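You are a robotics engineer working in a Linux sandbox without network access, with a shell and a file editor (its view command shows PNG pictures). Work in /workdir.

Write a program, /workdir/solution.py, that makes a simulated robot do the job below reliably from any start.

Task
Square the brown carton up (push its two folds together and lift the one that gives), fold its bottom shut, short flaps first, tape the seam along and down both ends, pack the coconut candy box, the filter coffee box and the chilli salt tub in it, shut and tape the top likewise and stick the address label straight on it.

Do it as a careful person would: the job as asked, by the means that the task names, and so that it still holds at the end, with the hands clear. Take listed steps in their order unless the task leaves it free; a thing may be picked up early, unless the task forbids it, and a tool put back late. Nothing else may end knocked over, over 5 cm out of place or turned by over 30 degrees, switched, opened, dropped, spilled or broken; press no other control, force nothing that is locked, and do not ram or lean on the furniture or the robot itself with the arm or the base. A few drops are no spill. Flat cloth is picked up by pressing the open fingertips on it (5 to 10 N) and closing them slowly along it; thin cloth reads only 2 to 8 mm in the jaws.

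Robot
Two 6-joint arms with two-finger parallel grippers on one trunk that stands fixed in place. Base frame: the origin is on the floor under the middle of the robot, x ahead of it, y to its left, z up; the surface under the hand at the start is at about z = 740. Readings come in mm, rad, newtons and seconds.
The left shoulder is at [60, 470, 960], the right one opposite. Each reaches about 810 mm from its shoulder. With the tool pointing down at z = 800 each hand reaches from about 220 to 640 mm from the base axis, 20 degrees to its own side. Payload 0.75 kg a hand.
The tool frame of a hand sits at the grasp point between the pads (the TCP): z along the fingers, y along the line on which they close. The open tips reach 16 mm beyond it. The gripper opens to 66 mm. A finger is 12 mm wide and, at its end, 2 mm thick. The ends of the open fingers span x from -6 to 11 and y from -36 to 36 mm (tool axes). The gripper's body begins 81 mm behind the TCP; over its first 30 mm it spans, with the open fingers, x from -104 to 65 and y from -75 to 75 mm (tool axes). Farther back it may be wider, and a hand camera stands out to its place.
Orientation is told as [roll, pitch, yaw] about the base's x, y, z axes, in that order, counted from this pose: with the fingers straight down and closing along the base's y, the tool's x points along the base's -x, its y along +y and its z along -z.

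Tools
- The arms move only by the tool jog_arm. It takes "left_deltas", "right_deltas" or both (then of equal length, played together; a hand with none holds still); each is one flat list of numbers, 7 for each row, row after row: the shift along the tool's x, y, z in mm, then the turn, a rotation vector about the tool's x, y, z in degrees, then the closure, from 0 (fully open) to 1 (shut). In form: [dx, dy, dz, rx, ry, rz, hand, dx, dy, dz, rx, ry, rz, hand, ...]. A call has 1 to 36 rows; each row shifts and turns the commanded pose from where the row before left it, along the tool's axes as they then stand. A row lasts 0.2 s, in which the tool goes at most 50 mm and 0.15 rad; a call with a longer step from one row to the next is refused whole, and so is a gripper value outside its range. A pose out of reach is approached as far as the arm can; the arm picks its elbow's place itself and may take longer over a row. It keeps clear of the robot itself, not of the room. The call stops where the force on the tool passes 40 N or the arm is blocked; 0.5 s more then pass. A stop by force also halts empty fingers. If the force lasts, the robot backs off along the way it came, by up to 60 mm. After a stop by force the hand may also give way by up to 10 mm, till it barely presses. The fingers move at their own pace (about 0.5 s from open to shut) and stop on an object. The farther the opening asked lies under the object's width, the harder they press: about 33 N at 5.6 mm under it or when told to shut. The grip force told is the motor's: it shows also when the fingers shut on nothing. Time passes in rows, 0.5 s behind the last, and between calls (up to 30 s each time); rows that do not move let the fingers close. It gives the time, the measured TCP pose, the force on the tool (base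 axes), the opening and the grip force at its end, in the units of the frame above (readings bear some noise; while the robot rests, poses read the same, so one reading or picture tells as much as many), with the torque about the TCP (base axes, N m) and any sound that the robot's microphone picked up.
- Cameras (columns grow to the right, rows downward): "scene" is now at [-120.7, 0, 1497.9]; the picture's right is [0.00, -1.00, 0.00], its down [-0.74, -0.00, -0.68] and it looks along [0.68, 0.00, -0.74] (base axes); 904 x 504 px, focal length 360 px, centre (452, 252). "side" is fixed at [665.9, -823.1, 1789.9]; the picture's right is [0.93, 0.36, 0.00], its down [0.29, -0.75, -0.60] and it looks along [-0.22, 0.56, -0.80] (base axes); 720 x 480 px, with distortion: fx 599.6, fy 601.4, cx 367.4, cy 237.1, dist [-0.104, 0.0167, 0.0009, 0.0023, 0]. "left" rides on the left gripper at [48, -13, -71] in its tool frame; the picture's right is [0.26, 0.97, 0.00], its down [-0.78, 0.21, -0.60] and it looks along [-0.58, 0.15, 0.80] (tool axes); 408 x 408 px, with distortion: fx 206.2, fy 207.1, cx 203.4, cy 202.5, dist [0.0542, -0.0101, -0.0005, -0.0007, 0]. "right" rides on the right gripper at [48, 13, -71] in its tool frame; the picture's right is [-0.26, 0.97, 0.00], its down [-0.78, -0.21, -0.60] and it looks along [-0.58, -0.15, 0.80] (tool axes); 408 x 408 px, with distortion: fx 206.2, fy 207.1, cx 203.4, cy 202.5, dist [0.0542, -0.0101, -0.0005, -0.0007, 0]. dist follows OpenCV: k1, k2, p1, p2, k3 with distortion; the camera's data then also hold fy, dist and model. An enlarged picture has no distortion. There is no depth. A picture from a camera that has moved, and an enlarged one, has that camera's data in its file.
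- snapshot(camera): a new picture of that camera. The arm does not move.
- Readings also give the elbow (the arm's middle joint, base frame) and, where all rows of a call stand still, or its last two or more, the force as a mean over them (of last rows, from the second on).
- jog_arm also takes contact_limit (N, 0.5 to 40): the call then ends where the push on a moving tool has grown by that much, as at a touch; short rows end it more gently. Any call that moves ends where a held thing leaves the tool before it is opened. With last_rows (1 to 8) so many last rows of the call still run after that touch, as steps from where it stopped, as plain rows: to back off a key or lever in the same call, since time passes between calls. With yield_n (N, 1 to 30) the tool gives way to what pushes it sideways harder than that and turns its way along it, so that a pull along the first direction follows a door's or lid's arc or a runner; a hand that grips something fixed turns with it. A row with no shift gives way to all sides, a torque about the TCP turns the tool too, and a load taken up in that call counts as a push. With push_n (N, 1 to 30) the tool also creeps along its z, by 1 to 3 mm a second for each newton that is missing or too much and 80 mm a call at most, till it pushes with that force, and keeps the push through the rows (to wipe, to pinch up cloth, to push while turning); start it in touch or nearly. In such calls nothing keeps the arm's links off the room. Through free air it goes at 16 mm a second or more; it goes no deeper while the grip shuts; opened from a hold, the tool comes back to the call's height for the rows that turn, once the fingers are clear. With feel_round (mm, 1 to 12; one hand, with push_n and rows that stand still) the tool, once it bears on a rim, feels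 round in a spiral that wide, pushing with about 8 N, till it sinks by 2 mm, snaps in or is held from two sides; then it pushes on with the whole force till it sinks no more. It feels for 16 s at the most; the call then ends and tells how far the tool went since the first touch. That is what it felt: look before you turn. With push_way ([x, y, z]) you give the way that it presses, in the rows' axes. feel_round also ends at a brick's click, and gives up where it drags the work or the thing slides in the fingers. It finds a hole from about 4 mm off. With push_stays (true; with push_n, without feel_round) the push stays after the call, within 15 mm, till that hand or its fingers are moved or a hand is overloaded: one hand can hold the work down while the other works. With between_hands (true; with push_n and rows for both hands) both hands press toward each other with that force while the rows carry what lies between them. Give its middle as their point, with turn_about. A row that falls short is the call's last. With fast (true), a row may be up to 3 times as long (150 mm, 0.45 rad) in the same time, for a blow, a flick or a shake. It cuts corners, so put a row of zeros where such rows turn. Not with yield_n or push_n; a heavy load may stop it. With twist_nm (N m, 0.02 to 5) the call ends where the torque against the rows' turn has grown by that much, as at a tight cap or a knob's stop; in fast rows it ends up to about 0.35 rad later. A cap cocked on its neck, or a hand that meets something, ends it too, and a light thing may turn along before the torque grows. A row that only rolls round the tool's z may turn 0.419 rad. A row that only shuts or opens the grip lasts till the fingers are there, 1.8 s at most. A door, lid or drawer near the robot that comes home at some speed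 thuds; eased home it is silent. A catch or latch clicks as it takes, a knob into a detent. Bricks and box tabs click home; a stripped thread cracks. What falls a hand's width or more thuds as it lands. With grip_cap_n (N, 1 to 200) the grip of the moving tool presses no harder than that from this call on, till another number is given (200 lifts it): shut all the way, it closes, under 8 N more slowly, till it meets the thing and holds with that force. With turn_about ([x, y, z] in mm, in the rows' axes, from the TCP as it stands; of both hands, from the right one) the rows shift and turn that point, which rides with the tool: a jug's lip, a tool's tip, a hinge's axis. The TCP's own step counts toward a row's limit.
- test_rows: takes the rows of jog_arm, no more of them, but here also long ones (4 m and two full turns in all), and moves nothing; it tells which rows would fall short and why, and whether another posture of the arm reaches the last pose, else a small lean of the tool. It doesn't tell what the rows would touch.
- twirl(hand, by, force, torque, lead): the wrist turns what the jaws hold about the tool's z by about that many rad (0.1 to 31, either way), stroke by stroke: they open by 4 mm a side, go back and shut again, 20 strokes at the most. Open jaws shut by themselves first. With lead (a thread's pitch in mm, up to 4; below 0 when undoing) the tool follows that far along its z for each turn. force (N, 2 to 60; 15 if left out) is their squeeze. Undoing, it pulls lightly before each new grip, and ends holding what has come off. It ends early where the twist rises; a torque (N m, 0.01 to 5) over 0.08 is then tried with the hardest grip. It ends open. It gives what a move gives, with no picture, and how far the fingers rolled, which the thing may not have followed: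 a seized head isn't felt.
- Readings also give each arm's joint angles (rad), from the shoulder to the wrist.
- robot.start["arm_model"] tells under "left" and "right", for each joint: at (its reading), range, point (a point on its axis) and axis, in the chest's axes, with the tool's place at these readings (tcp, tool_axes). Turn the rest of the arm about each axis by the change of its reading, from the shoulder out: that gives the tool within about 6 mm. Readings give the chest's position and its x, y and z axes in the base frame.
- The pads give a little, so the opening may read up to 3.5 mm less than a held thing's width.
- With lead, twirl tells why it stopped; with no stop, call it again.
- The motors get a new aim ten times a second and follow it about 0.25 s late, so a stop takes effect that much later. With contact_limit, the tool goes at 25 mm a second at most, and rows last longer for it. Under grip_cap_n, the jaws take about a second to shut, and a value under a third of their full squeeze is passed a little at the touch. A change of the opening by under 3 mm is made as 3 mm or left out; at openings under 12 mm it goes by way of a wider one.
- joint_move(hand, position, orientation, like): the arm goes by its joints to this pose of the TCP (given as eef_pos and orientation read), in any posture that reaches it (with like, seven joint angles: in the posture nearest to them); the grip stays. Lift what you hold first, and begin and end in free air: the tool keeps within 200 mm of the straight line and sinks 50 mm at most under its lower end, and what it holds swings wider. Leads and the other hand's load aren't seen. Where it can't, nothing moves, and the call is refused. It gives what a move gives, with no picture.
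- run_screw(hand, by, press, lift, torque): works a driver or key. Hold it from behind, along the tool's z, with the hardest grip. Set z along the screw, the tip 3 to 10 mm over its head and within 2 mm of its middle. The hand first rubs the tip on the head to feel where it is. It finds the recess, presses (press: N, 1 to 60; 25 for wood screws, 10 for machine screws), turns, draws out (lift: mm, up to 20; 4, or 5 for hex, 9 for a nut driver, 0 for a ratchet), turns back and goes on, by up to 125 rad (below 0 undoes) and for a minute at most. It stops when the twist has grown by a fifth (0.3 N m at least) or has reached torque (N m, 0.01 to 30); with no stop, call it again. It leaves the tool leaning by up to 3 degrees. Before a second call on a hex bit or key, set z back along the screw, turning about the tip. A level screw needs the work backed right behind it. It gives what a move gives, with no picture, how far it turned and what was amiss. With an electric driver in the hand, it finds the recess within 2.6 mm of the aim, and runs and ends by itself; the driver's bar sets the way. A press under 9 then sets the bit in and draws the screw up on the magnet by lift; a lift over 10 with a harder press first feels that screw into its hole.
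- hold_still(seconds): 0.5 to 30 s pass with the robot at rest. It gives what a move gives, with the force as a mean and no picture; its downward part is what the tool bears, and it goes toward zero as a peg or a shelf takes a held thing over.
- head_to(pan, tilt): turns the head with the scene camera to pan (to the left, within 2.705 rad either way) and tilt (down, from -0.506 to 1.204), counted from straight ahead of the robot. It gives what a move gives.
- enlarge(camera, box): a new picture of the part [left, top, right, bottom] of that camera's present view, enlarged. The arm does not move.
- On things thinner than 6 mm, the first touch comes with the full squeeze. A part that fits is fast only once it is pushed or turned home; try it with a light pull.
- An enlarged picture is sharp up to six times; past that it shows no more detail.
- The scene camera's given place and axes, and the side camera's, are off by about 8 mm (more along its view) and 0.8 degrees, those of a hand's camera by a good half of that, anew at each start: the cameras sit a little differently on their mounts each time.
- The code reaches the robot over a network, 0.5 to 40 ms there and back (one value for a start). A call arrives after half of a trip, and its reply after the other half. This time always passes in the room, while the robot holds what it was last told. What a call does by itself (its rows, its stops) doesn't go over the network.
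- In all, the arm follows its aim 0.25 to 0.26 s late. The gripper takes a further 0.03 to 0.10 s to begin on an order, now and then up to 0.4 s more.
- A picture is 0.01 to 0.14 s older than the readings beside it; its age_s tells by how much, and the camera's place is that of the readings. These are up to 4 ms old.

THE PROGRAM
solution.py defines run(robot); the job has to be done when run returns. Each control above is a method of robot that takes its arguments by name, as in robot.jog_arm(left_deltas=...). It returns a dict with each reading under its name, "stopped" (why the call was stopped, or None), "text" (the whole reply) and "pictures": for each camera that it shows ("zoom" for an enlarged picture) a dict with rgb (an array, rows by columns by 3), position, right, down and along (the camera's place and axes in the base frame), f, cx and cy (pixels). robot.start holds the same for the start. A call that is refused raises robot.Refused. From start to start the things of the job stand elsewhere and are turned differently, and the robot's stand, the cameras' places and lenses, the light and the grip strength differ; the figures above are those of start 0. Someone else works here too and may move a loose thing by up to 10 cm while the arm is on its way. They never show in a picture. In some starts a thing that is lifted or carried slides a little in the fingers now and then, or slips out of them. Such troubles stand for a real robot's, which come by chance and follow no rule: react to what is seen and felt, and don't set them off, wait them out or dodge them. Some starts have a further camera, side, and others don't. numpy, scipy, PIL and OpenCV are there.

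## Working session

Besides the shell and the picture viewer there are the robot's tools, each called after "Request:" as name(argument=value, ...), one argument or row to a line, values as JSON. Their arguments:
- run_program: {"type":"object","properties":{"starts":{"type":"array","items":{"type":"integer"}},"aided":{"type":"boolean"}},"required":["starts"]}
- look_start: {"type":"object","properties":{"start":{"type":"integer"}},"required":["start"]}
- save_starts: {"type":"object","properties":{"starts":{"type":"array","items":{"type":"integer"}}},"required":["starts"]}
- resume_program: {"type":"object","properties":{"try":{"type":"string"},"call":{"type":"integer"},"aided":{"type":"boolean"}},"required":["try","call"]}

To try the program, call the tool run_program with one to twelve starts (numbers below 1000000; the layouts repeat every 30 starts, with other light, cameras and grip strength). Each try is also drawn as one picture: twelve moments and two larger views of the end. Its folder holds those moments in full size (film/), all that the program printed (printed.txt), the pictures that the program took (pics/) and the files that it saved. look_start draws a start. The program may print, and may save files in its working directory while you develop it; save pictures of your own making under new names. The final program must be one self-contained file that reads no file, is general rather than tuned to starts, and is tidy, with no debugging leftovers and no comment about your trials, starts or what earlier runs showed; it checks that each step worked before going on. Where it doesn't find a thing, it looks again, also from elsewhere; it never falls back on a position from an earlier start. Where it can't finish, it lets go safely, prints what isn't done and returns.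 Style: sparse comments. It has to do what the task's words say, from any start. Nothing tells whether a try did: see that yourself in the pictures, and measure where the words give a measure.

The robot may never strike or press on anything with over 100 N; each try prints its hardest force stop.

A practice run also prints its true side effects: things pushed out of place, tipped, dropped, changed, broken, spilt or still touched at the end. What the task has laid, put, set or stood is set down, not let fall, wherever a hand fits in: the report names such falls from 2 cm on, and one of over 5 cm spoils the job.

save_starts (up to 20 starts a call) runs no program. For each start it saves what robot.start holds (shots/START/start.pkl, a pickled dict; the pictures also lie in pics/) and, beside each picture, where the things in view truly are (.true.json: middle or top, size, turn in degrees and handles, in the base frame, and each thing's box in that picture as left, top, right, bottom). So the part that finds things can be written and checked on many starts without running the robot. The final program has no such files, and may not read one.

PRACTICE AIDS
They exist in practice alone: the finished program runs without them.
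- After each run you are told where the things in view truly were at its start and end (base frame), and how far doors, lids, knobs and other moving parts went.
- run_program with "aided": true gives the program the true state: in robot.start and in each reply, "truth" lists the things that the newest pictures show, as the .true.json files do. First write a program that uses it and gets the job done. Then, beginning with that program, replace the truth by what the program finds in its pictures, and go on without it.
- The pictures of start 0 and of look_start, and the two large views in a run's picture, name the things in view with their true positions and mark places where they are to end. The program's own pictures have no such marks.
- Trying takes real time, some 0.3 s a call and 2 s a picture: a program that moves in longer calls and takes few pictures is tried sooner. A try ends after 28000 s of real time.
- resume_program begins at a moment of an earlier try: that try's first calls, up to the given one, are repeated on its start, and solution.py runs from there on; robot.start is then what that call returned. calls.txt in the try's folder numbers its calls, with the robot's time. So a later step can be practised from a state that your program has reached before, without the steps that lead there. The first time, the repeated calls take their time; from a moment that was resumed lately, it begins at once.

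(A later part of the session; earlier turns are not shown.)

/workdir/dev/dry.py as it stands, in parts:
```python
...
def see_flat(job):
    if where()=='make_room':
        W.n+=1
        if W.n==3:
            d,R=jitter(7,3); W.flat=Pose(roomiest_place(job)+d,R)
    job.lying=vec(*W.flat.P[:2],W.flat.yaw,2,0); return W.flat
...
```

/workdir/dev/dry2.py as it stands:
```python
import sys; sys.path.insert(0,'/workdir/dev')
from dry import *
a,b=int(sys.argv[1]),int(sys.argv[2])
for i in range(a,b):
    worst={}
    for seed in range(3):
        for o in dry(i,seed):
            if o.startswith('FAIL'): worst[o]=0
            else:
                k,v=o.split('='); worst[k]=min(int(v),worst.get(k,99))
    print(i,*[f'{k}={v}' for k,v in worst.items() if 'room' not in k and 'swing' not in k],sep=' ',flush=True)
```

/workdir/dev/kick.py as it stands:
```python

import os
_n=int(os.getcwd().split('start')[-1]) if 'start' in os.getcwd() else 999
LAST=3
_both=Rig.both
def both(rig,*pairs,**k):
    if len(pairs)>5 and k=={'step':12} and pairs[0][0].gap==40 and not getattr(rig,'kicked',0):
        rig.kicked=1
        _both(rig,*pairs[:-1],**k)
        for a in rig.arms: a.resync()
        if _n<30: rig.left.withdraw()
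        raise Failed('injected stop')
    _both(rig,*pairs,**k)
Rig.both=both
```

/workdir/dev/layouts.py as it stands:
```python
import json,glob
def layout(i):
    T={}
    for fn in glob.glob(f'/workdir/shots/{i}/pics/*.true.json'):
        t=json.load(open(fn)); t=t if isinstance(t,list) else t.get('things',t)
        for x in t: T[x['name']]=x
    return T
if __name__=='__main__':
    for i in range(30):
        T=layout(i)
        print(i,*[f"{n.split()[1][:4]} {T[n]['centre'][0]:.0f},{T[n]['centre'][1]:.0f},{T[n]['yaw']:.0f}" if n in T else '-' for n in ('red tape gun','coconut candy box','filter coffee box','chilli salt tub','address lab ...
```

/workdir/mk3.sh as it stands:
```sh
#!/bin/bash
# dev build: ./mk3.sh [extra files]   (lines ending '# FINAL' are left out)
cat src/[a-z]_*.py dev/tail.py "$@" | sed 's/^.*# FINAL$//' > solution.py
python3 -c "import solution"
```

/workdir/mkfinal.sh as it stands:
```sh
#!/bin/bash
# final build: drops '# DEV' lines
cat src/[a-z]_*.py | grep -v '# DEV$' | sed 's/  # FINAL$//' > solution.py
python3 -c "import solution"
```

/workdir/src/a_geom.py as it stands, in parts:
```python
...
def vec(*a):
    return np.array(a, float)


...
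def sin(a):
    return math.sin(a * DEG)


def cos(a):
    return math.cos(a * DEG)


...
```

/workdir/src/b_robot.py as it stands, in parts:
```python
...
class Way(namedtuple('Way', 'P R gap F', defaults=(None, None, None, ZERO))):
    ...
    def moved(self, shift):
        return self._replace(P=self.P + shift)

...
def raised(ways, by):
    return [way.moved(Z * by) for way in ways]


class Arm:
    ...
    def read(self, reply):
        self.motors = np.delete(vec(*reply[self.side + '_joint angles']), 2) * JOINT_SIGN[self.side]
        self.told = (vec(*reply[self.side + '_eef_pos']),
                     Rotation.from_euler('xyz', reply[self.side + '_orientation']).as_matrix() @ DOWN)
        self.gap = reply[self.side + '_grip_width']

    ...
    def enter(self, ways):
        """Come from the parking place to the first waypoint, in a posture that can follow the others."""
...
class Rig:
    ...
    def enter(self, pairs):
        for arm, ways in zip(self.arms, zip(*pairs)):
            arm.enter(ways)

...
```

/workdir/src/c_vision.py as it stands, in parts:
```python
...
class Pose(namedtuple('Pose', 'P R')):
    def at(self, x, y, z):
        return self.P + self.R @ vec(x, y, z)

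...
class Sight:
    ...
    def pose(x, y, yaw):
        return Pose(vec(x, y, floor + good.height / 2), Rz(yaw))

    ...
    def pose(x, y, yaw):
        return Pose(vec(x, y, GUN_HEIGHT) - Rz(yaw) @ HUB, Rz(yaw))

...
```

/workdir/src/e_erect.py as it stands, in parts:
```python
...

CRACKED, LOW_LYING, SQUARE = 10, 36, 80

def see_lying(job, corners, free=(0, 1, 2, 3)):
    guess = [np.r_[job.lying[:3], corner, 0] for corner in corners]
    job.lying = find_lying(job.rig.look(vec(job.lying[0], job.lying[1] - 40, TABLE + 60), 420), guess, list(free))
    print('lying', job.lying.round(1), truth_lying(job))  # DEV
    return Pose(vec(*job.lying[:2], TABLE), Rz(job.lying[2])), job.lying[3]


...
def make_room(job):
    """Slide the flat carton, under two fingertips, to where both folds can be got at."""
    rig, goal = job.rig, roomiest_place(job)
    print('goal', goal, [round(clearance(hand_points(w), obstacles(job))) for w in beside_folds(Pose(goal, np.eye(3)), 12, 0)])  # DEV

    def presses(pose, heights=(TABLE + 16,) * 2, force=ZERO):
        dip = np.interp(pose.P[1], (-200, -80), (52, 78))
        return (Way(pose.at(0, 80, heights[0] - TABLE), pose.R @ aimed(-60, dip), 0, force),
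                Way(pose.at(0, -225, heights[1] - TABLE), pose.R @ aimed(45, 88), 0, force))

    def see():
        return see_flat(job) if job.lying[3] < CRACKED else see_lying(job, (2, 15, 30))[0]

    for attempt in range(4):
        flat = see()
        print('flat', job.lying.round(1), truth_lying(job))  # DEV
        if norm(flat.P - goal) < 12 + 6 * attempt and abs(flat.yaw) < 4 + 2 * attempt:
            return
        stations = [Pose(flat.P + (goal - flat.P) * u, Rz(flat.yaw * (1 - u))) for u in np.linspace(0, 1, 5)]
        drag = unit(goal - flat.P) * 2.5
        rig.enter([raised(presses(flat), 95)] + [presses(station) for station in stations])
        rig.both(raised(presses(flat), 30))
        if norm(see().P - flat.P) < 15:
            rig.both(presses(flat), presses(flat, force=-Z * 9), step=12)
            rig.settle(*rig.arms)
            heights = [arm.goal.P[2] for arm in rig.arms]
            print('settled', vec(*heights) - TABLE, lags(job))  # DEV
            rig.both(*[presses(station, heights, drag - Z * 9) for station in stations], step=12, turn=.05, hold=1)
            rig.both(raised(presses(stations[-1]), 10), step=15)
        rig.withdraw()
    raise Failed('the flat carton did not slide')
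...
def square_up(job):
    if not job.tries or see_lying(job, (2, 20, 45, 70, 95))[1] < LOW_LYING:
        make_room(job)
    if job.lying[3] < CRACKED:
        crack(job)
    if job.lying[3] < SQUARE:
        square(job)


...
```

```bash
cd /workdir && cp keep/sol_118.py solution.py; for s in 28 26 2 58 56; do echo == $s; grep -a -A30 "^risen\|injected" runs/123_start$s/log.txt | grep -a -E "Trouble|STOP|lying|flat|settled|risen|MARK|goal" | sed 's/q[0-9.]* e[0-9.]* //g' | cut -c1-130 | head -16; done
```

```text
== 28
Trouble squaring the carton up: injected stop.
lying [377.2 4 2.5 41.2 0] | true [377.0, 8.0, 742.0] 3.0 tilt 0 wall 40.4
lying [376.7 3.5 2.5 41.6 0] | true [377.0, 8.0, 742.0] 3.0 tilt 0 wall 40.4
lying [376.2 4 2.5 41.2 0] | true [377.0, 8.0, 742.0] 3.0 tilt 0 wall 40.4
STOP 139 stopped in row 5 (left hand): the force on the tool passed its limit at 40 N (the readings are from after the stop); the 
Trouble squaring the carton up: stopped in row 5 (left hand): the force on the tool passed its limit at 40 N (the readings are fro
lying [381.2 -2 1.5 40.2 0] | true [381.0, 2.0, 742.0] 2.0 tilt 0 wall 39.3
lying [381.2 -2 1.5 40.2 0] | true [381.0, 2.0, 742.0] 2.0 tilt 0 wall 39.3
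lying [381.2 -2 1.5 40.2 0] | true [381.0, 2.0, 742.0] 2.0 tilt 0 wall 39.3
STOP 160 stopped in row 5 (left hand): the force on the tool passed its limit at 40 N (the readings are from after the stop); the 
Trouble squaring the carton up: stopped in row 5 (left hand): the force on the tool passed its limit at 40 N (the readings are fro
lying [384.7 -8 1.2 38.6 0] | true [384.0, -4.0, 742.0] 2.0 tilt 0 wall 37.7
lying [385.2 -8 1.2 38.6 0] | true [384.0, -4.0, 742.0] 2.0 tilt 0 wall 37.7
lying [384.7 -8 1.2 38.6 0] | true [384.0, -4.0, 742.0] 2.0 tilt 0 wall 37.7
STOP 181 stopped in row 6 (left hand): the force on the tool passed its limit at 40 N (the readings are from after the stop); the 
Trouble squaring the carton up: stopped in row 6 (left hand): the force on the tool passed its limit at 40 N (the readings are fro
== 26
Trouble squaring the carton up: injected stop.
lying [378.1 -112.9 2.8 39 0] | true [383.0, -112.0, 742.0] 3.0 tilt 0 wall 38.1
lying [378.6 -112.9 2.8 39 0] | true [383.0, -112.0, 742.0] 3.0 tilt 0 wall 38.1
lying [378.6 -112.9 2.8 38.6 0] | true [383.0, -112.0, 742.0] 3.0 tilt 0 wall 38.1
STOP 140 stopped in row 5 (left hand): the force on the tool passed its limit at 40 N (the readings are from after the stop); the 
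Trouble squaring the carton up: stopped in row 5 (left hand): the force on the tool passed its limit at 40 N (the readings are fro
lying [382.1 -119.9 1.8 36.6 0] | true [386.0, -119.0, 742.0] 2.0 tilt 0 wall 36.4
lying [382.6 -119.9 1.8 36.6 0] | true [386.0, -119.0, 742.0] 2.0 tilt 0 wall 36.4
lying [382.6 -119.9 1.8 36.6 0] | true [386.0, -119.0, 742.0] 2.0 tilt 0 wall 36.4
STOP 161 stopped in row 5 (left hand): the force on the tool passed its limit at 40 N (the readings are from after the stop); the 
Trouble squaring the carton up: stopped in row 5 (left hand): the force on the tool passed its limit at 40 N (the readings are fro
lying [387.1 -127.9 1 33.1 0] | true [390.0, -127.0, 742.0] 1.0 tilt 0 wall 33.8
goal [374.9 -165 740] [7, 13]
lying [386.6 -127.9 0.5 33.8 0] | true [390.0, -127.0, 742.0] 1.0 tilt 0 wall 33.8
flat [386.6 -127.9 0.5 33.8 0] | true [390.0, -127.0, 742.0] 1.0 tilt 0 wall 33.8
lying [390.6 -118.4 -0.5 14.2 0] | true [393.0, -117.0, 744.0] 0.0 tilt 1 wall 15.0
== 2
Trouble squaring the carton up: injected stop.
lying [375.2 -110.4 5.5 39.1 0] | true [386.0, -115.0, 742.0] 6.0 tilt 0 wall 38.6
lying [375.2 -109.9 5.5 39.1 0] | true [386.0, -115.0, 742.0] 6.0 tilt 0 wall 38.6
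lying [375.2 -109.9 5.5 39.1 0] | true [386.0, -115.0, 742.0] 6.0 tilt 0 wall 38.6
risen l [8 2 5] F[6 0 0] w40 r [8 10 19] F[0 -2 32] w46 | true [395.0, -114.0, 742.0] 5.0 tilt 0 wall 94.3
lying [376.7 -160.9 7 130.8 0] | true [387.0, -168.0, 742.0] 7.0 tilt 0 wall 131.4
lying [379.7 -142.4 5.8 92.6 0] | true [389.0, -147.0, 742.0] 6.0 tilt 0 wall 92.2
MARK square_up 156 t 186
lying [379.7 -142.4 5.5 92.6 0] | true [389.0, -147.0, 742.0] 6.0 tilt 0 wall 92.2
lying [379.7 -142.4 5.5 92.6 0] | true [389.0, -147.0, 742.0] 6.0 tilt 0 wall 92.2
MARK stand 180 t 217
== 58
Trouble squaring the carton up: injected stop.
lying [382.6 -95.7 2.2 30.9 0] | true [382.0, -92.0, 742.0] 2.0 tilt 0 wall 30.2
goal [378 -80 740] [19, 42]
lying [383.6 -95.7 2.2 30 0] | true [382.0, -92.0, 742.0] 2.0 tilt 0 wall 30.2
flat [383.6 -95.7 2.2 30 0] | true [382.0, -92.0, 742.0] 2.0 tilt 0 wall 30.2
lying [387.6 -85.2 0.5 16.5 0] | true [382.0, -81.0, 750.0] 2.0 tilt 4 wall 17.5
settled [8.321 11.55] l [-2 2 1] F[-4 7 19] w0 r [-4 -2 0] F[-3 -2 22] w0
lying [378.1 -66.7 0 1.5 0] | true [377.0, -63.0, 742.0] 0.0 tilt 0 wall 2.3
flat [378.1 -66.7 0 1.5 0] | true [377.0, -63.0, 742.0] 0.0 tilt 0 wall 2.3
lying [380.1 -67.4 1.8 17.4 -1.5] | true [379.0, -64.0, 742.0] 1.0 tilt 0 wall 15.5
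lying [378.1 -67.9 0.2 18.9 0] | true [377.0, -65.0, 742.0] 0.0 tilt 0 wall 19.0
lying [378.1 -67.9 0.2 18.9 0] | true [377.0, -65.0, 742.0] 0.0 tilt 0 wall 19.0
lying [378.1 -67.9 0.2 18.9 0] | true [377.0, -65.0, 742.0] 0.0 tilt 0 wall 19.0
risen l [-2 -3 0] F[7 -4 -6] w40 r [-3 4 -2] F[-5 -5 16] w50 | true [376.0, -71.0, 742.0] 1.0 tilt 0 wall 95.1
lying [376.1 -73.9 0.5 115.4 0] | true [376.0, -71.0, 742.0] 1.0 tilt 0 wall 116.3
lying [377.1 -61.9 0.5 90 0] | true [376.0, -65.0, 742.0] 0.0 tilt 0 wall 92.3
== 56
Trouble squaring the carton up: injected stop.
lying [380.8 -204.5 -5.2 29.8 0] | true [384.0, -204.0, 742.0] -5.0 tilt 0 wall 29.3
goal [375.9 -165 740] [8, 14]
lying [381.3 -204.5 -5.2 29 0] | true [384.0, -204.0, 742.0] -5.0 tilt 0 wall 29.3
flat [381.3 -204.5 -5.2 29 0] | true [384.0, -204.0, 742.0] -5.0 tilt 0 wall 29.3
lying [386.3 -193 -6.8 15.9 0] | true [387.0, -192.0, 748.0] -6.0 tilt 3 wall 16.3
settled [13.04 12.55] l [-3 1 -1] F[-5 6 16] w0 r [-2 1 0] F[-2 -1 20] w0
lying [375.3 -150.5 0.8 1.5 0] | true [379.0, -150.0, 742.0] 0.0 tilt 0 wall 2.1
flat [375.3 -150.5 0.8 1.5 0] | true [379.0, -150.0, 742.0] 0.0 tilt 0 wall 2.1
lying [375.2 -148.2 0.8 14.2 -0.4] | true [379.0, -148.0, 742.0] 0.0 tilt 0 wall 14.5
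lying [375.7 -148.7 1 17.4 0] | true [379.0, -149.0, 742.0] 1.0 tilt 0 wall 17.9
lying [375.7 -148.7 1 17.4 0] | true [379.0, -149.0, 742.0] 1.0 tilt 0 wall 17.9
lying [375.7 -149.2 1 17.4 0] | true [379.0, -149.0, 742.0] 1.0 tilt 0 wall 17.9
risen l [-3 -3 -1] F[8 -6 -9] w40 r [-2 5 -1] F[-5 -3 16] w50 | true [375.0, -152.0, 742.0] 2.0 tilt 0 wall 94.2
lying [370.7 -151.2 2.2 115 0] | true [375.0, -152.0, 742.0] 2.0 tilt 0 wall 115.2
lying [373.2 -147.7 1.2 92.6 0] | true [378.0, -147.0, 742.0] 1.0 tilt 0 wall 92.1
```

```bash
cd /workdir && python3 - <<'EOF'
p='src/e_erect.py'; s=open(p).read()
def rep(a,b):
    global s
    assert s.count(a)==1,a
    s=s.replace(a,b)
rep('''    def see():
        return see_flat(job) if job.lying[3] < CRACKED else see_lying(job, (2, 15, 30))[0]
''','''    def above(pose, up):
        left, right = raised(presses(pose), up)
        return left, right.moved(pose.R @ vec(0, 1 - cos(job.lying[3]), sin(job.lying[3])) * 160)

    def see():
        return see_flat(job) if job.lying[3] < CRACKED else see_lying(job, (2, 20, 40))[0]
''')
rep('''rig.enter([raised(presses(flat), 95)] + [presses(station) for station in stations])
        rig.both(raised(presses(flat), 30))
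''','''rig.enter([above(flat, 90)] + [presses(station) for station in stations])
        rig.both(above(flat, 30))
''')
rep('CRACKED, LOW_LYING, SQUARE = 10, 36, 80','CRACKED, HALF_OPEN, SQUARE = 10, 48, 80')
rep('< LOW_LYING:','< HALF_OPEN:')
rep('"""Slide the flat carton, under two fingertips, to where both folds can be got at."""','"""Press the carton flat under two fingertips and slide it to where both folds can be got at."""')
open(p,'w').write(s)
EOF
sed -i 's/above(flat, 90)/above(flat, 95)/' src/e_erect.py
sed -i 's/LAST=3/LAST=2/' dev/kick.py; ./mk3.sh dev/kick.py; (python3 dev/dry2.py 0 15 > /tmp/d1.txt &); python3 dev/dry2.py 15 30 > /tmp/d2.txt; sleep 10; grep -h -E "FAIL|make_room" /tmp/d1.txt /tmp/d2.txt | cut -c1-250; wc -l /tmp/d1.txt /tmp/d2.txt
```

```text
0 /tmp/d1.txt
0 /tmp/d2.txt
0 totalTraceback (most recent call last):
  File "/workdir/dev/dry2.py", line 7, in <module>
    for o in dry(i,seed):
             ~~~^^^^^^^^
  File "/workdir/dev/dry.py", line 104, in dry
    try: step(job)
         ~~~~^^^^^
  File "<string>", line 1210, in square_up
  File "<string>", line 1094, in make_room
  File "<string>", line 1091, in see
TypeError: 'NoneType' object is not subscriptable
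Traceback (most recent call last):
  File "/workdir/dev/dry2.py", line 7, in <module>
    for o in dry(i,seed):
             ~~~^^^^^^^^
  File "/workdir/dev/dry.py", line 104, in dry
    try: step(job)
         ~~~~^^^^^
  File "<string>", line 1210, in square_up
  File "<string>", line 1094, in make_room
  File "<string>", line 1091, in see
TypeError: 'NoneType' object is not subscriptable
```

Request:
run_program(
  starts=[28,26,2,55],
  aided=true,
)

```text
start 28: the program ran to its end; ended at 256 s after 205 calls; force stops 0; side effects: none; picture: runs/124_start28/film.png
truly, at the start (base frame, mm): brown carton middle [366.0, -124.0, 742.0], turned -75.0 degrees; coconut candy box middle [431.0, 154.0, 757.0], turned 10.0 degrees; brown carton inside top [323.0, -135.0, 823.0], turned -75.0 degrees; filter coffee box middle [427.0, 369.0, 760.0], turned -156.0 degrees; chilli salt tub middle [576.0, 68.0, 763.0], turned 114.0 degrees; address label middle [542.0, 268.0, 815.0], turned -91.0 degrees; label feeder middle [568.0, 267.0, 777.0], turned -91.0 degrees; brown carton left bottom flap middle [274.0, -117.0, 748.0], turned to 0.0 degrees (shut 90.0, open 0.0); brown carton left wall middle [358.0, -95.0, 748.0], turned to 2.0 degrees (shut 90.0, open 0.0); brown carton front bottom flap middle [277.0, -147.0, 742.0], turned to 0.0 degrees (shut 90.0, open 0.0); brown carton left top flap middle [443.0, -73.0, 748.0], turned to 0.0 degrees (shut 90.0, open 0.0); brown carton back bottom flap middle [318.0, -302.0, 751.0], turned to 0.0 degrees (shut 90.0, open 0.0); brown carton back wall middle [406.0, -279.0, 751.0], turned to 178.0 degrees (shut 90.0, open 0.0); brown carton front top flap middle [454.0, -101.0, 742.0],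 turned to 0.0 degrees (shut 90.0, open 0.0); brown carton right bottom flap middle [329.0, -330.0, 745.0], turned to -0.0 degrees (shut 90.0, open 0.0); brown carton back top flap middle [494.0, -256.0, 751.0], turned to 0.0 degrees (shut 90.0, open 0.0)
truly, at the end (base frame, mm): brown carton middle [386.0, -75.0, 742.0], turned -89.0 degrees; coconut candy box middle [431.0, 155.0, 757.0], turned 9.0 degrees; brown carton inside top [341.0, -76.0, 823.0], turned -89.0 degrees; filter coffee box middle [427.0, 369.0, 760.0], turned -156.0 degrees; chilli salt tub middle [576.0, 68.0, 763.0], turned 114.0 degrees; address label middle [542.0, 268.0, 815.0], turned -91.0 degrees; brown carton right wall middle [387.0, -184.0, 824.0], turned to 92.3 degrees (shut 90.0, open 0.0); brown carton back wall middle [386.0, -69.0, 905.0], turned to 87.7 degrees (shut 90.0, open 0.0); brown carton right top flap middle [474.0, -183.0, 824.0], turned to -0.0 degrees (shut 90.0, open 0.0); brown carton right bottom flap middle [299.0, -185.0, 824.0], turned to 0.0 degrees (shut 90.0, open 0.0); brown carton back top flap middle [477.0, -68.0, 905.0], turned to 0.0 degrees (shut 90.0, open 0.0); brown carton back bottom flap middle [294.0, -70.0, 905.0], turned to 0.0 degrees (shut 90.0, open 0.0); brown carton front top flap middle [477.0, -75.0, 742.0], turned to 0.2 degrees (shut 90.0, open 0.0); brown carton front bottom flap middle [294.0, -76.0, 742.0], turned to 0.1 degrees (shut 90.0, open 0.0); brown carton left wall middle [385.0, 40.0, 824.0], turned to 92.3 degrees (shut 90.0, open 0.0); brown carton left top flap middle [472.0, 41.0, 824.0], turned to -0.0 degrees (shut 90.0, open 0.0)
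truly, parts that move: brown carton left bottom flap turns from 90 (shut) to 0 (open) degrees: 0 at the start, 0 to 0 on the way, 0 at the end; brown carton left wall turns from 90 (shut) to 0 (open) degrees: 2 at the start, 2 to 135 on the way, 92.3 at the end; brown carton front bottom flap turns from 90 (shut) to 0 (open) degrees: 0 at the start, 0 to 0.1 on the way, 0.1 at the end; brown carton left top flap turns from 90 (shut) to 0 (open) degrees: 0 at the start, 0 to 0 on the way, -0 at the end; brown carton back bottom flap turns from 90 (shut) to 0 (open) degrees: 0 at the start, 0 to 0 on the way, 0 at the end; brown carton back wall turns from 90 (shut) to 0 (open) degrees: 178 at the start, 45 to 178 on the way, 87.7 at the end; brown carton front top flap turns from 90 (shut) to 0 (open) degrees: 0 at the start, 0 to 1.2 on the way, 0.2 at the end; brown carton right bottom flap turns from 90 (shut) to 0 (open) degrees: -0 at the start, -0 to -0 on the way, 0 at the end
Trouble squaring the carton up: injected stop.

start 26: the program ran to its end; ended at 252 s after 205 calls; force stops 0; side effects: none; picture: runs/124_start26/film.png
truly, at the start (base frame, mm): coconut candy box middle [573.0, 41.0, 757.0], turned 162.0 degrees; brown carton inside top [405.0, -120.0, 823.0], turned -90.0 degrees; filter coffee box middle [383.0, 49.0, 760.0], turned -111.0 degrees; chilli salt tub middle [466.0, 280.0, 763.0], turned 131.0 degrees; address label middle [555.0, 160.0, 815.0], turned -90.0 degrees; brown carton back bottom flap middle [359.0, -280.0, 751.0], turned to 0.0 degrees (shut 90.0, open 0.0); brown carton front bottom flap middle [359.0, -120.0, 742.0], turned to 0.0 degrees (shut 90.0, open 0.0); brown carton left bottom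 flap middle [363.0, -90.0, 748.0], turned to 0.0 degrees (shut 90.0, open 0.0); brown carton back wall middle [450.0, -280.0, 751.0], turned to 178.0 degrees (shut 90.0, open 0.0); brown carton left wall middle [450.0, -90.0, 748.0], turned to 2.0 degrees (shut 90.0, open 0.0); brown carton right bottom flap middle [363.0, -310.0, 745.0], turned to -0.0 degrees (shut 90.0, open 0.0); brown carton right wall middle [450.0, -310.0, 745.0], turned to 2.0 degrees (shut 90.0, open 0.0); brown carton back top flap middle [541.0, -280.0, 751.0], turned to 0.0 degrees (shut 90.0, open 0.0); brown carton front top flap middle [541.0, -120.0, 742.0], turned to 0.0 degrees (shut 90.0, open 0.0); brown carton left top flap middle [537.0, -90.0, 748.0], turned to 0.0 degrees (shut 90.0, open 0.0); brown carton right top flap middle [538.0, -310.0, 745.0], turned to -0.0 degrees (shut 90.0, open 0.0)
truly, at the end (base frame, mm): brown carton middle [384.0, -162.0, 742.0], turned -91.0 degrees; coconut candy box middle [573.0, 41.0, 757.0], turned 162.0 degrees; brown carton inside top [339.0, -162.0, 823.0], turned -91.0 degrees; filter coffee box middle [386.0, 69.0, 760.0], turned -112.0 degrees; chilli salt tub middle [466.0, 280.0, 763.0], turned 131.0 degrees; address label middle [555.0, 160.0, 815.0], turned -90.0 degrees; brown carton right wall middle [382.0, -271.0, 824.0], turned to 92.0 degrees (shut 90.0, open 0.0); brown carton back wall middle [384.0, -157.0, 905.0], turned to 88.0 degrees (shut 90.0, open 0.0); brown carton right bottom flap middle [295.0, -270.0, 824.0], turned to -0.0 degrees (shut 90.0, open 0.0); brown carton right top flap middle [470.0, -272.0, 824.0], turned to -0.0 degrees (shut 90.0, open 0.0); brown carton back bottom flap middle [293.0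, -155.0, 905.0], turned to 0.1 degrees (shut 90.0, open 0.0); brown carton back top flap middle [475.0, -158.0, 905.0], turned to 0.1 degrees (shut 90.0, open 0.0); brown carton front top flap middle [475.0, -163.0, 742.0], turned to 0.7 degrees (shut 90.0, open 0.0); brown carton front bottom flap middle [292.0, -161.0, 742.0], turned to 0.2 degrees (shut 90.0, open 0.0); brown carton left wall middle [385.0, -48.0, 824.0], turned to 92.0 degrees (shut 90.0, open 0.0); red tape gun middle [469.0, -536.0, 769.0], turned 10.0 degrees
truly, parts that move: brown carton back bottom flap turns from 90 (shut) to 0 (open) degrees: 0 at the start, 0 to 0.1 on the way, 0.1 at the end; brown carton front bottom flap turns from 90 (shut) to 0 (open) degrees: 0 at the start, 0 to 0.2 on the way, 0.2 at the end; brown carton left bottom flap turns from 90 (shut) to 0 (open) degrees: 0 at the start, 0 to 0 on the way, -0 at the end; brown carton back wall turns from 90 (shut) to 0 (open) degrees: 178 at the start, 45 to 178 on the way, 88 at the end; brown carton left wall turns from 90 (shut) to 0 (open) degrees: 2 at the start, 2 to 135 on the way, 92 at the end; brown carton right bottom flap turns from 90 (shut) to 0 (open) degrees: -0 at the start, -0 to -0 on the way, -0 at the end; brown carton right wall turns from 90 (shut) to 0 (open) degrees: 2 at the start, 2 to 135 on the way, 92 at the end; brown carton back top flap turns from 90 (shut) to 0 (open) degrees: 0 at the start, 0 to 0.1 on the way, 0.1 at the end
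Trouble squaring the carton up: injected stop.

start 2: the program ran to its end; ended at 252 s after 204 calls; force stops 0; side effects: none; picture: runs/124_start2/film.png
truly, at the start (base frame, mm): brown carton middle [408.0, -171.0, 742.0], turned -75.0 degrees; coconut candy box middle [336.0, 39.0, 757.0], turned 159.0 degrees; brown carton inside top [365.0, -182.0, 823.0], turned -75.0 degrees; filter coffee box middle [336.0, 148.0, 760.0], turned -160.0 degrees; chilli salt tub middle [367.0, 297.0, 763.0], turned 79.0 degrees; address label middle [566.0, 101.0, 815.0], turned -111.0 degrees; brown carton left bottom flap middle [316.0, -164.0, 748.0], turned to 0.0 degrees (shut 90.0, open 0.0); brown carton front bottom flap middle [320.0, -194.0, 742.0], turned to 0.0 degrees (shut 90.0, open 0.0); brown carton left wall middle [400.0, -142.0, 748.0], turned to 2.0 degrees (shut 90.0, open 0.0); brown carton back bottom flap middle [361.0, -349.0, 751.0], turned to 0.0 degrees (shut 90.0, open 0.0); brown carton back wall middle [449.0, -325.0, 751.0], turned to 178.0 degrees (shut 90.0, open 0.0); brown carton left top flap middle [485.0, -119.0, 748.0], turned to 0.0 degrees (shut 90.0, open 0.0); brown carton right bottom flap middle [372.0, -377.0, 745.0], turned to -0.0 degrees (shut 90.0, open 0.0); brown carton front top flap middle [496.0, -148.0, 742.0], turned to 0.0 degrees (shut 90.0, open 0.0); brown carton right wall middle [457.0, -355.0, 745.0], turned to 2.0 degrees (shut 90.0, open 0.0); brown carton back top flap middle [537.0, -302.0, 751.0], turned to 0.0 degrees (shut 90.0, open 0.0)
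truly, at the end (base frame, mm): brown carton middle [391.0, -170.0, 742.0], turned -92.0 degrees; coconut candy box middle [336.0, 50.0, 757.0], turned 168.0 degrees; brown carton inside top [346.0, -168.0, 823.0], turned -92.0 degrees; filter coffee box middle [336.0, 148.0, 760.0], turned -160.0 degrees; chilli salt tub middle [367.0, 297.0, 763.0], turned 79.0 degrees; address label middle [566.0, 101.0, 815.0], turned -111.0 degrees; brown carton right wall middle [387.0, -278.0, 824.0], turned to 92.2 degrees (shut 90.0, open 0.0); brown carton back wall middle [391.0, -163.0, 905.0], turned to 87.9 degrees (shut 90.0, open 0.0); brown carton right top flap middle [474.0, -281.0, 824.0], turned to -0.0 degrees (shut 90.0, open 0.0); brown carton right bottom flap middle [300.0, -275.0, 824.0], turned to -0.0 degrees (shut 90.0, open 0.0); brown carton back top flap middle [482.0, -167.0, 905.0], turned to 0.1 degrees (shut 90.0, open 0.0); brown carton back bottom flap middle [300.0, -160.0, 905.0], turned to 0.1 degrees (shut 90.0, open 0.0); brown carton front top flap middle [482.0, -173.0, 742.0], turned to 0.1 degrees (shut 90.0, open 0.0); brown carton front bottom flap middle [299.0, -167.0, 742.0], turned to 0.0 degrees (shut 90.0, open 0.0); red tape gun middle [478.0, -529.0, 769.0], turned 34.0 degrees; brown carton left wall middle [395.0, -55.0, 824.0], turned to 92.1 degrees (shut 90.0, open 0.0)
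truly, parts that move: brown carton left bottom flap turns from 90 (shut) to 0 (open) degrees: 0 at the start, 0 to 0 on the way, -0 at the end; brown carton front bottom flap turns from 90 (shut) to 0 (open) degrees: 0 at the start, 0 to 0.1 on the way, 0 at the end; brown carton left wall turns from 90 (shut) to 0 (open) degrees: 2 at the start, 2 to 135 on the way, 92.1 at the end; brown carton back bottom flap turns from 90 (shut) to 0 (open) degrees: 0 at the start, 0 to 0.1 on the way, 0.1 at the end; brown carton back wall turns from 90 (shut) to 0 (open) degrees: 178 at the start, 45 to 178 on the way, 87.9 at the end; brown carton left top flap turns from 90 (shut) to 0 (open) degrees: 0 at the start, 0 to 0 on the way, -0 at the end; brown carton right bottom flap turns from 90 (shut) to 0 (open) degrees: -0 at the start, -0 to -0 on the way, -0 at the end; brown carton front top flap turns from 90 (shut) to 0 (open) degrees: 0 at the start, 0 to 0.2 on the way, 0.1 at the end
Trouble squaring the carton up: injected stop.

start 55: the program ran to its end; ended at 253 s after 203 calls; force stops 0; side effects: none; picture: runs/124_start55/film.png
truly, at the start (base frame, mm): brown carton middle [418.0, -112.0, 742.0], turned -106.0 degrees; coconut candy box middle [314.0, 84.0, 757.0], turned 15.0 degrees; brown carton inside top [375.0, -100.0, 823.0], turned -106.0 degrees; filter coffee box middle [457.0, 305.0, 760.0], turned -170.0 degrees; chilli salt tub middle [313.0, 211.0, 763.0], turned -9.0 degrees; address label middle [456.0, 190.0, 815.0], turned -101.0 degrees; label feeder middle [481.0, 185.0, 777.0], turned -101.0 degrees; brown carton left bottom flap middle [342.0, -60.0, 748.0], turned to 0.0 degrees (shut 90.0, open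 0.0); brown carton front bottom flap middle [330.0, -88.0, 742.0], turned to 0.0 degrees (shut 90.0, open 0.0); brown carton left wall middle [427.0, -83.0, 748.0], turned to 2.0 degrees (shut 90.0, open 0.0); brown carton back bottom flap middle [287.0, -242.0, 751.0], turned to 0.0 degrees (shut 90.0, open 0.0); brown carton back wall middle [375.0, -266.0, 751.0], turned to 178.0 degrees (shut 90.0, open 0.0); brown carton left top flap middle [511.0, -107.0, 748.0], turned to 0.0 degrees (shut 90.0, open 0.0); brown carton front top flap middle [506.0, -137.0, 742.0], turned to 0.0 degrees (shut 90.0, open 0.0); brown carton back top flap middle [463.0, -291.0, 751.0], turned to 0.0 degrees (shut 90.0, open 0.0); leaflet middle [697.0, -105.0, 873.0], turned -99.0 degrees
truly, at the end (base frame, mm): brown carton middle [377.0, -130.0, 742.0], turned -88.0 degrees; coconut candy box middle [314.0, 84.0, 757.0], turned 15.0 degrees; brown carton inside top [333.0, -132.0, 823.0], turned -88.0 degrees; filter coffee box middle [457.0, 305.0, 760.0], turned -170.0 degrees; chilli salt tub middle [313.0, 211.0, 763.0], turned -9.0 degrees; address label middle [456.0, 191.0, 815.0], turned -101.0 degrees; brown carton right wall middle [380.0, -239.0, 824.0], turned to 92.2 degrees (shut 90.0, open 0.0); brown carton back wall middle [377.0, -124.0, 905.0], turned to 87.8 degrees (shut 90.0, open 0.0); brown carton right top flap middle [468.0, -237.0, 824.0], turned to -0.0 degrees (shut 90.0, open 0.0); brown carton right bottom flap middle [293.0, -241.0, 824.0], turned to -0.0 degrees (shut 90.0, open 0.0); brown carton back top flap middle [468.0, -122.0, 905.0], turned to 0.2 degrees (shut 90.0, open 0.0); brown carton back bottom flap middle [286.0, -127.0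, 905.0], turned to 0.0 degrees (shut 90.0, open 0.0); brown carton front top flap middle [469.0, -128.0, 742.0], turned to 0.3 degrees (shut 90.0, open 0.0); brown carton front bottom flap middle [286.0, -133.0, 742.0], turned to 0.3 degrees (shut 90.0, open 0.0); brown carton left wall middle [374.0, -15.0, 824.0], turned to 92.2 degrees (shut 90.0, open 0.0); brown carton left top flap middle [462.0, -13.0, 824.0], turned to 0.0 degrees (shut 90.0, open 0.0)
truly, parts that move: brown carton left bottom flap turns from 90 (shut) to 0 (open) degrees: 0 at the start, 0 to 0 on the way, -0 at the end; brown carton front bottom flap turns from 90 (shut) to 0 (open) degrees: 0 at the start, 0 to 0.8 on the way, 0.3 at the end; brown carton left wall turns from 90 (shut) to 0 (open) degrees: 2 at the start, 2 to 135 on the way, 92.2 at the end; brown carton back bottom flap turns from 90 (shut) to 0 (open) degrees: 0 at the start, 0 to 0 on the way, 0 at the end; brown carton back wall turns from 90 (shut) to 0 (open) degrees: 178 at the start, 45 to 178 on the way, 87.8 at the end; brown carton left top flap turns from 90 (shut) to 0 (open) degrees: 0 at the start, 0 to 0 on the way, 0 at the end; brown carton front top flap turns from 90 (shut) to 0 (open) degrees: 0 at the start, 0 to 0.4 on the way, 0.3 at the end; brown carton back top flap turns from 90 (shut) to 0 (open) degrees: 0 at the start, 0 to 0.2 on the way, 0.2 at the end
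Trouble squaring the carton up: injected stop.
```

```bash
cd /workdir && cp keep/sol_118.py solution.py; for s in 28 26 2 55; do echo == $s; grep -a -A40 "injected" runs/124_start$s/log.txt | grep -a -E "Trouble|STOP|flat|settled|risen|MARK|goal|top" | sed 's/q[0-9.]* e[0-9.]* //g' | cut -c1-130 | head -12; done
```

```text
== 28
Trouble squaring the carton up: injected stop.
goal [380 -80 740] [19, 43]
flat [379.7 4.1 2.5 41.5 0] | true [379.0, 8.0, 742.0] 3.0 tilt 0 wall 40.4
settled [9.227 12.18] l [-4 2 -1] F[-3 4 18] w0 r [-1 0 0] F[-3 -1 18] w0
flat [385.7 -75.9 0.2 4.2 0] | true [384.0, -73.0, 742.0] 0.0 tilt 0 wall 4.5
top l [0 -2 0] F[3 2 11] w0 r [-3 5 0] F[-4 -4 -3] w0 | true [383.0, -78.0, 745.0] 0.0 tilt 2 wall 70.8
risen l [-3 -3 -1] F[7 -6 -6] w40 r [-3 4 -1] F[-2 -3 16] w51 | true [383.0, -84.0, 742.0] 1.0 tilt 0 wall 95.0
MARK square_up 205 t 256
== 26
Trouble squaring the carton up: injected stop.
  FAILED call 123 t 147 l [5 -2 -11] F[5 0 3] w40 r [2 0 -14] F[0 1 -4] w48 | true [388 -176 794] 2.0 tilt 0 wall 39.2 bot [0, 0, 
goal [376.8 -165 740] [7, 13]
flat [383 -114.4 2.5 39.6 0] | true [385.0, -114.0, 742.0] 2.0 tilt 0 wall 39.2
settled [9.502 12.46] l [-3 3 0] F[0 4 17] w0 r [-2 -1 0] F[0 0 14] w0
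flat [384 -161.9 -1.5 4.2 0] | true [385.0, -160.0, 742.0] -2.0 tilt 0 wall 5.1
top l [-1 -3 0] F[-5 10 9] w0 r [-5 7 -1] F[1 -2 -5] w0 | true [383.0, -164.0, 745.0] -3.0 tilt 2 wall 70.3
risen l [-2 -1 -1] F[7 -5 -5] w40 r [-3 7 -1] F[-4 -2 17] w50 | true [381.0, -164.0, 742.0] 0.0 tilt 0 wall 94.1
MARK square_up 205 t 252
== 2
Trouble squaring the carton up: injected stop.
  FAILED call 122 t 148 l [6 -1 -11] F[6 -2 5] w40 r [1 1 -13] F[0 0 -4] w48 | true [392 -177 794] 5.0 tilt 0 wall 38.8 bot [0, 0,
goal [375 -165 740] [6, 18]
flat [376.4 -109.6 4.8 39.2 0] | true [387.0, -115.0, 742.0] 5.0 tilt 0 wall 38.8
settled [8.082 12.55] l [-2 3 0] F[-1 2 18] w0 r [-2 0 -1] F[0 1 17] w0
flat [382.4 -161.6 -0.8 4.2 0] | true [392.0, -166.0, 742.0] -1.0 tilt 0 wall 4.3
top l [1 -3 0] F[-1 7 9] w0 r [-2 5 -1] F[0 -2 -4] w0 | true [391.0, -170.0, 744.0] -2.0 tilt 1 wall 70.1
risen l [-5 -4 -2] F[9 -9 -7] w40 r [-2 4 -1] F[-4 -3 17] w49 | true [389.0, -175.0, 742.0] -1.0 tilt 0 wall 95.0
MARK square_up 204 t 252
== 55
Trouble squaring the carton up: injected stop.
goal [375 -130 740] [19, 8]
flat [358.4 -168.9 -6 30.5 0] | true [362.0, -170.0, 742.0] -6.0 tilt 0 wall 30.0
settled [10.09 11.92] l [-4 1 0] F[-6 9 16] w0 r [-4 -1 0] F[-2 1 21] w0
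flat [376.9 -126.9 1 1.2 0] | true [379.0, -127.0, 742.0] 1.0 tilt 0 wall 2.2
top l [-1 -3 -1] F[3 1 9] w0 r [-2 4 -2] F[0 -1 -6] w0 | true [378.0, -130.0, 743.0] 1.0 tilt 1 wall 70.5
risen l [-5 -1 -7] F[9 -8 -11] w40 r [-3 5 -1] F[-3 -3 18] w51 | true [374.0, -132.0, 745.0] 2.0 tilt 1 wall 95.0
MARK square_up 203 t 252
```

```bash
cd /workdir && sed -i 's/^    out=\[\]$/    out=[]; job.lying=vec(*W.flat.P[:2],W.flat.yaw,2,0)/' dev/dry.py && (python3 dev/dry2.py 0 15 > /tmp/d1.txt 2>&1 &); python3 dev/dry2.py 15 30 > /tmp/d2.txt 2>&1; sleep 15; grep -h -E "FAIL|make_room|Error" /tmp/d1.txt /tmp/d2.txt | cut -c1-250; wc -l /tmp/d1.txt /tmp/d2.txt; ./mkfinal.sh; grep -c DEV solution.py; awk 'length>130' solution.py | wc -l; python3 -m pyflakes solution.py 2>&1 | head; diff keep/sol_118.py solution.py; cp solution.py keep/sol_125.py; cp -r src keep/src_125
```

```text
0 FAIL 2stand ['stand', 'enter'] the right arm has no way through [[544.0, -358.0, 977.0], [528.0, -332=0 5turn_over.turn_over.r-things=0
2 FAIL 2stand ['stand', 'enter'] the right arm has no way through [[485.0, -457.0, 977.0], [478.0, -428=0 2stand.stand/jump.l-jumpbox=-24
3 FAIL 2stand ['stand', 'enter'] the right arm has no way through [[580.0, -378.0, 977.0], [566.0, -351=0
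4 FAIL 2stand ['stand', 'enter'] the right arm has no way through [[479.0, -384.0, 977.0], [470.0, -355=0 3shut.crease/jump.r-jumpbox=7 6pack.pick.l-things=0
9 FAIL 2stand ['stand', 'enter'] the right arm has no way through [[510.0, -438.0, 977.0], [501.0, -409=0 2stand.stand/jump.l-jumpbox=-8
11 FAIL 3shut ['shut', 'fold_short_flaps'] the left arm has no way through [[439.0, -40.0, 983.0], [435.0, -89.0,=0 4tape.run_tape/jump.l-jumpbox=-6
17 FAIL 2stand ['stand', 'enter'] the right arm has no way through [[471.0, -467.0, 977.0], [465.0, -438=0 2stand.stand/jump.l-jumpbox=-27
  15 /tmp/d1.txt
  15 /tmp/d2.txt
  30 total
0
0
python3.13: No module named pyflakes
1032c1032
< CRACKED, SQUARE = 10, 80
---
> CRACKED, HALF_OPEN, SQUARE = 10, 48, 80
1068c1068
<     """Slide the flat carton, under two fingertips, to where both folds can be got at."""
---
>     """Press the carton flat under two fingertips and slide it to where both folds can be got at."""
1075a1076,1082
>     def above(pose, up):
>         left, right = raised(presses(pose), up)
>         return left, right.moved(pose.R @ vec(0, 1 - cos(job.lying[3]), sin(job.lying[3])) * 160)
> 
>     def see():
>         return see_flat(job) if job.lying[3] < CRACKED else see_lying(job, (2, 20, 40))[0]
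> 
1077c1084
<         flat = see_flat(job)
---
>         flat = see()
1082,1084c1089,1091
<         rig.enter([raised(presses(flat), 95)] + [presses(station) for station in stations])
<         rig.both(raised(presses(flat), 30))
<         if norm(see_flat(job).P - flat.P) < 15:
---
>         rig.enter([above(flat, 95)] + [presses(station) for station in stations])
>         rig.both(above(flat, 30))
>         if norm(see().P - flat.P) < 15:
1164c1171,1175
<     rig.both(*rise, step=12)
---
>     try:
>         rig.both(*rise, step=12)
>     except Failed:
>         right.withdraw()  # before the left hand, or the wall springs back and shoves the carton away
>         raise
1179c1190
<     if not job.tries or see_lying(job, (2, 20, 45, 70, 95))[1] < CRACKED:
---
>     if not job.tries or see_lying(job, (2, 20, 45, 70, 95))[1] < HALF_OPEN:
1180a1192
>     if job.lying[3] < CRACKED:
1895,1896c1907,1908
<     options = [g for g in grasps(job, good, pose, (85, 70, 55, 45))
<                if job.left.best_posture([g.on(pose, 90), g.on(pose)])[0] > .08]
---
>     dips = (85, 70, 55, 45, 35) if good == TUB else (85, 70, 55, 45)
>     options = [g for g in grasps(job, good, pose, dips) if job.left.best_posture([g.on(pose, 90), g.on(pose)])[0] > .08]
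1984c1996
<     """Slide a good that is hemmed in to where it has more room, under the fingertips."""
---
>     """Slide a good that is hemmed in or far off to where it has more room, under the fingertips."""
1992a2005,2012
>     def stroke(dip, turn):
>         top = Way(pose.at(0, 0, good.height / 2), aimed(heading(pose.P - SHOULDER['left']) + turn, dip), 16)
>         return [top.moved(Z * 90), top.moved(Z * 15), top.pushing(-Z * 5),
>                 top.moved(shift).pushing(unit(shift) * 2 - Z * 5), top.moved(shift + Z * 20)]
> 
>     def ease(path):
>         return min(left.best_posture(path)[0], .04), min(5, *(clearance(hand_points(way), blocks) for way in path))
> 
1994,1997c2014,2016
<     top = Way(pose.at(0, 0, good.height / 2), aimed(heading(pose.P - SHOULDER['left']), 62), 16)
<     path = [top.moved(Z * 15), top.pushing(-Z * 5), top.moved(shift).pushing(unit(shift) * 2 - Z * 5), top.moved(shift + Z * 20)]
<     left.enter([top.moved(Z * 90)] + path)
<     left.go(*path, step=10)
---
>     path = max((stroke(dip, turn) for dip in (62, 52, 44, 36) for turn in (0, 20, -20)), key=ease)
>     left.enter(path)
>     left.go(*path[1:], step=10)
```

```bash
cd /workdir && sed -i "s/if where()=='make_room':/if where() in ('make_room','see'):/" dev/dry.py && (python3 dev/dry2.py 0 15 > /tmp/d1.txt 2>&1 &); python3 dev/dry2.py 15 30 > /tmp/d2.txt 2>&1; sleep 15; grep -h -E "FAIL|make_room|Error" /tmp/d1.txt /tmp/d2.txt | cut -c1-200; wc -l /tmp/d1.txt /tmp/d2.txt; cmp solution.py keep/sol_125.py && echo final-in-place
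```

```text
11 FAIL 7shut ['shut', 'fold_short_flaps'] the left arm has no way through [[420.0, -55.0, 906.0], [416.0, -104.0=0 8tape.run_tape/jump.l-jumpbox=-6 FAIL 4tape ['tape', 'run_tape'] the right arm canno
  15 /tmp/d1.txt
  15 /tmp/d2.txt
  30 total
final-in-place
```

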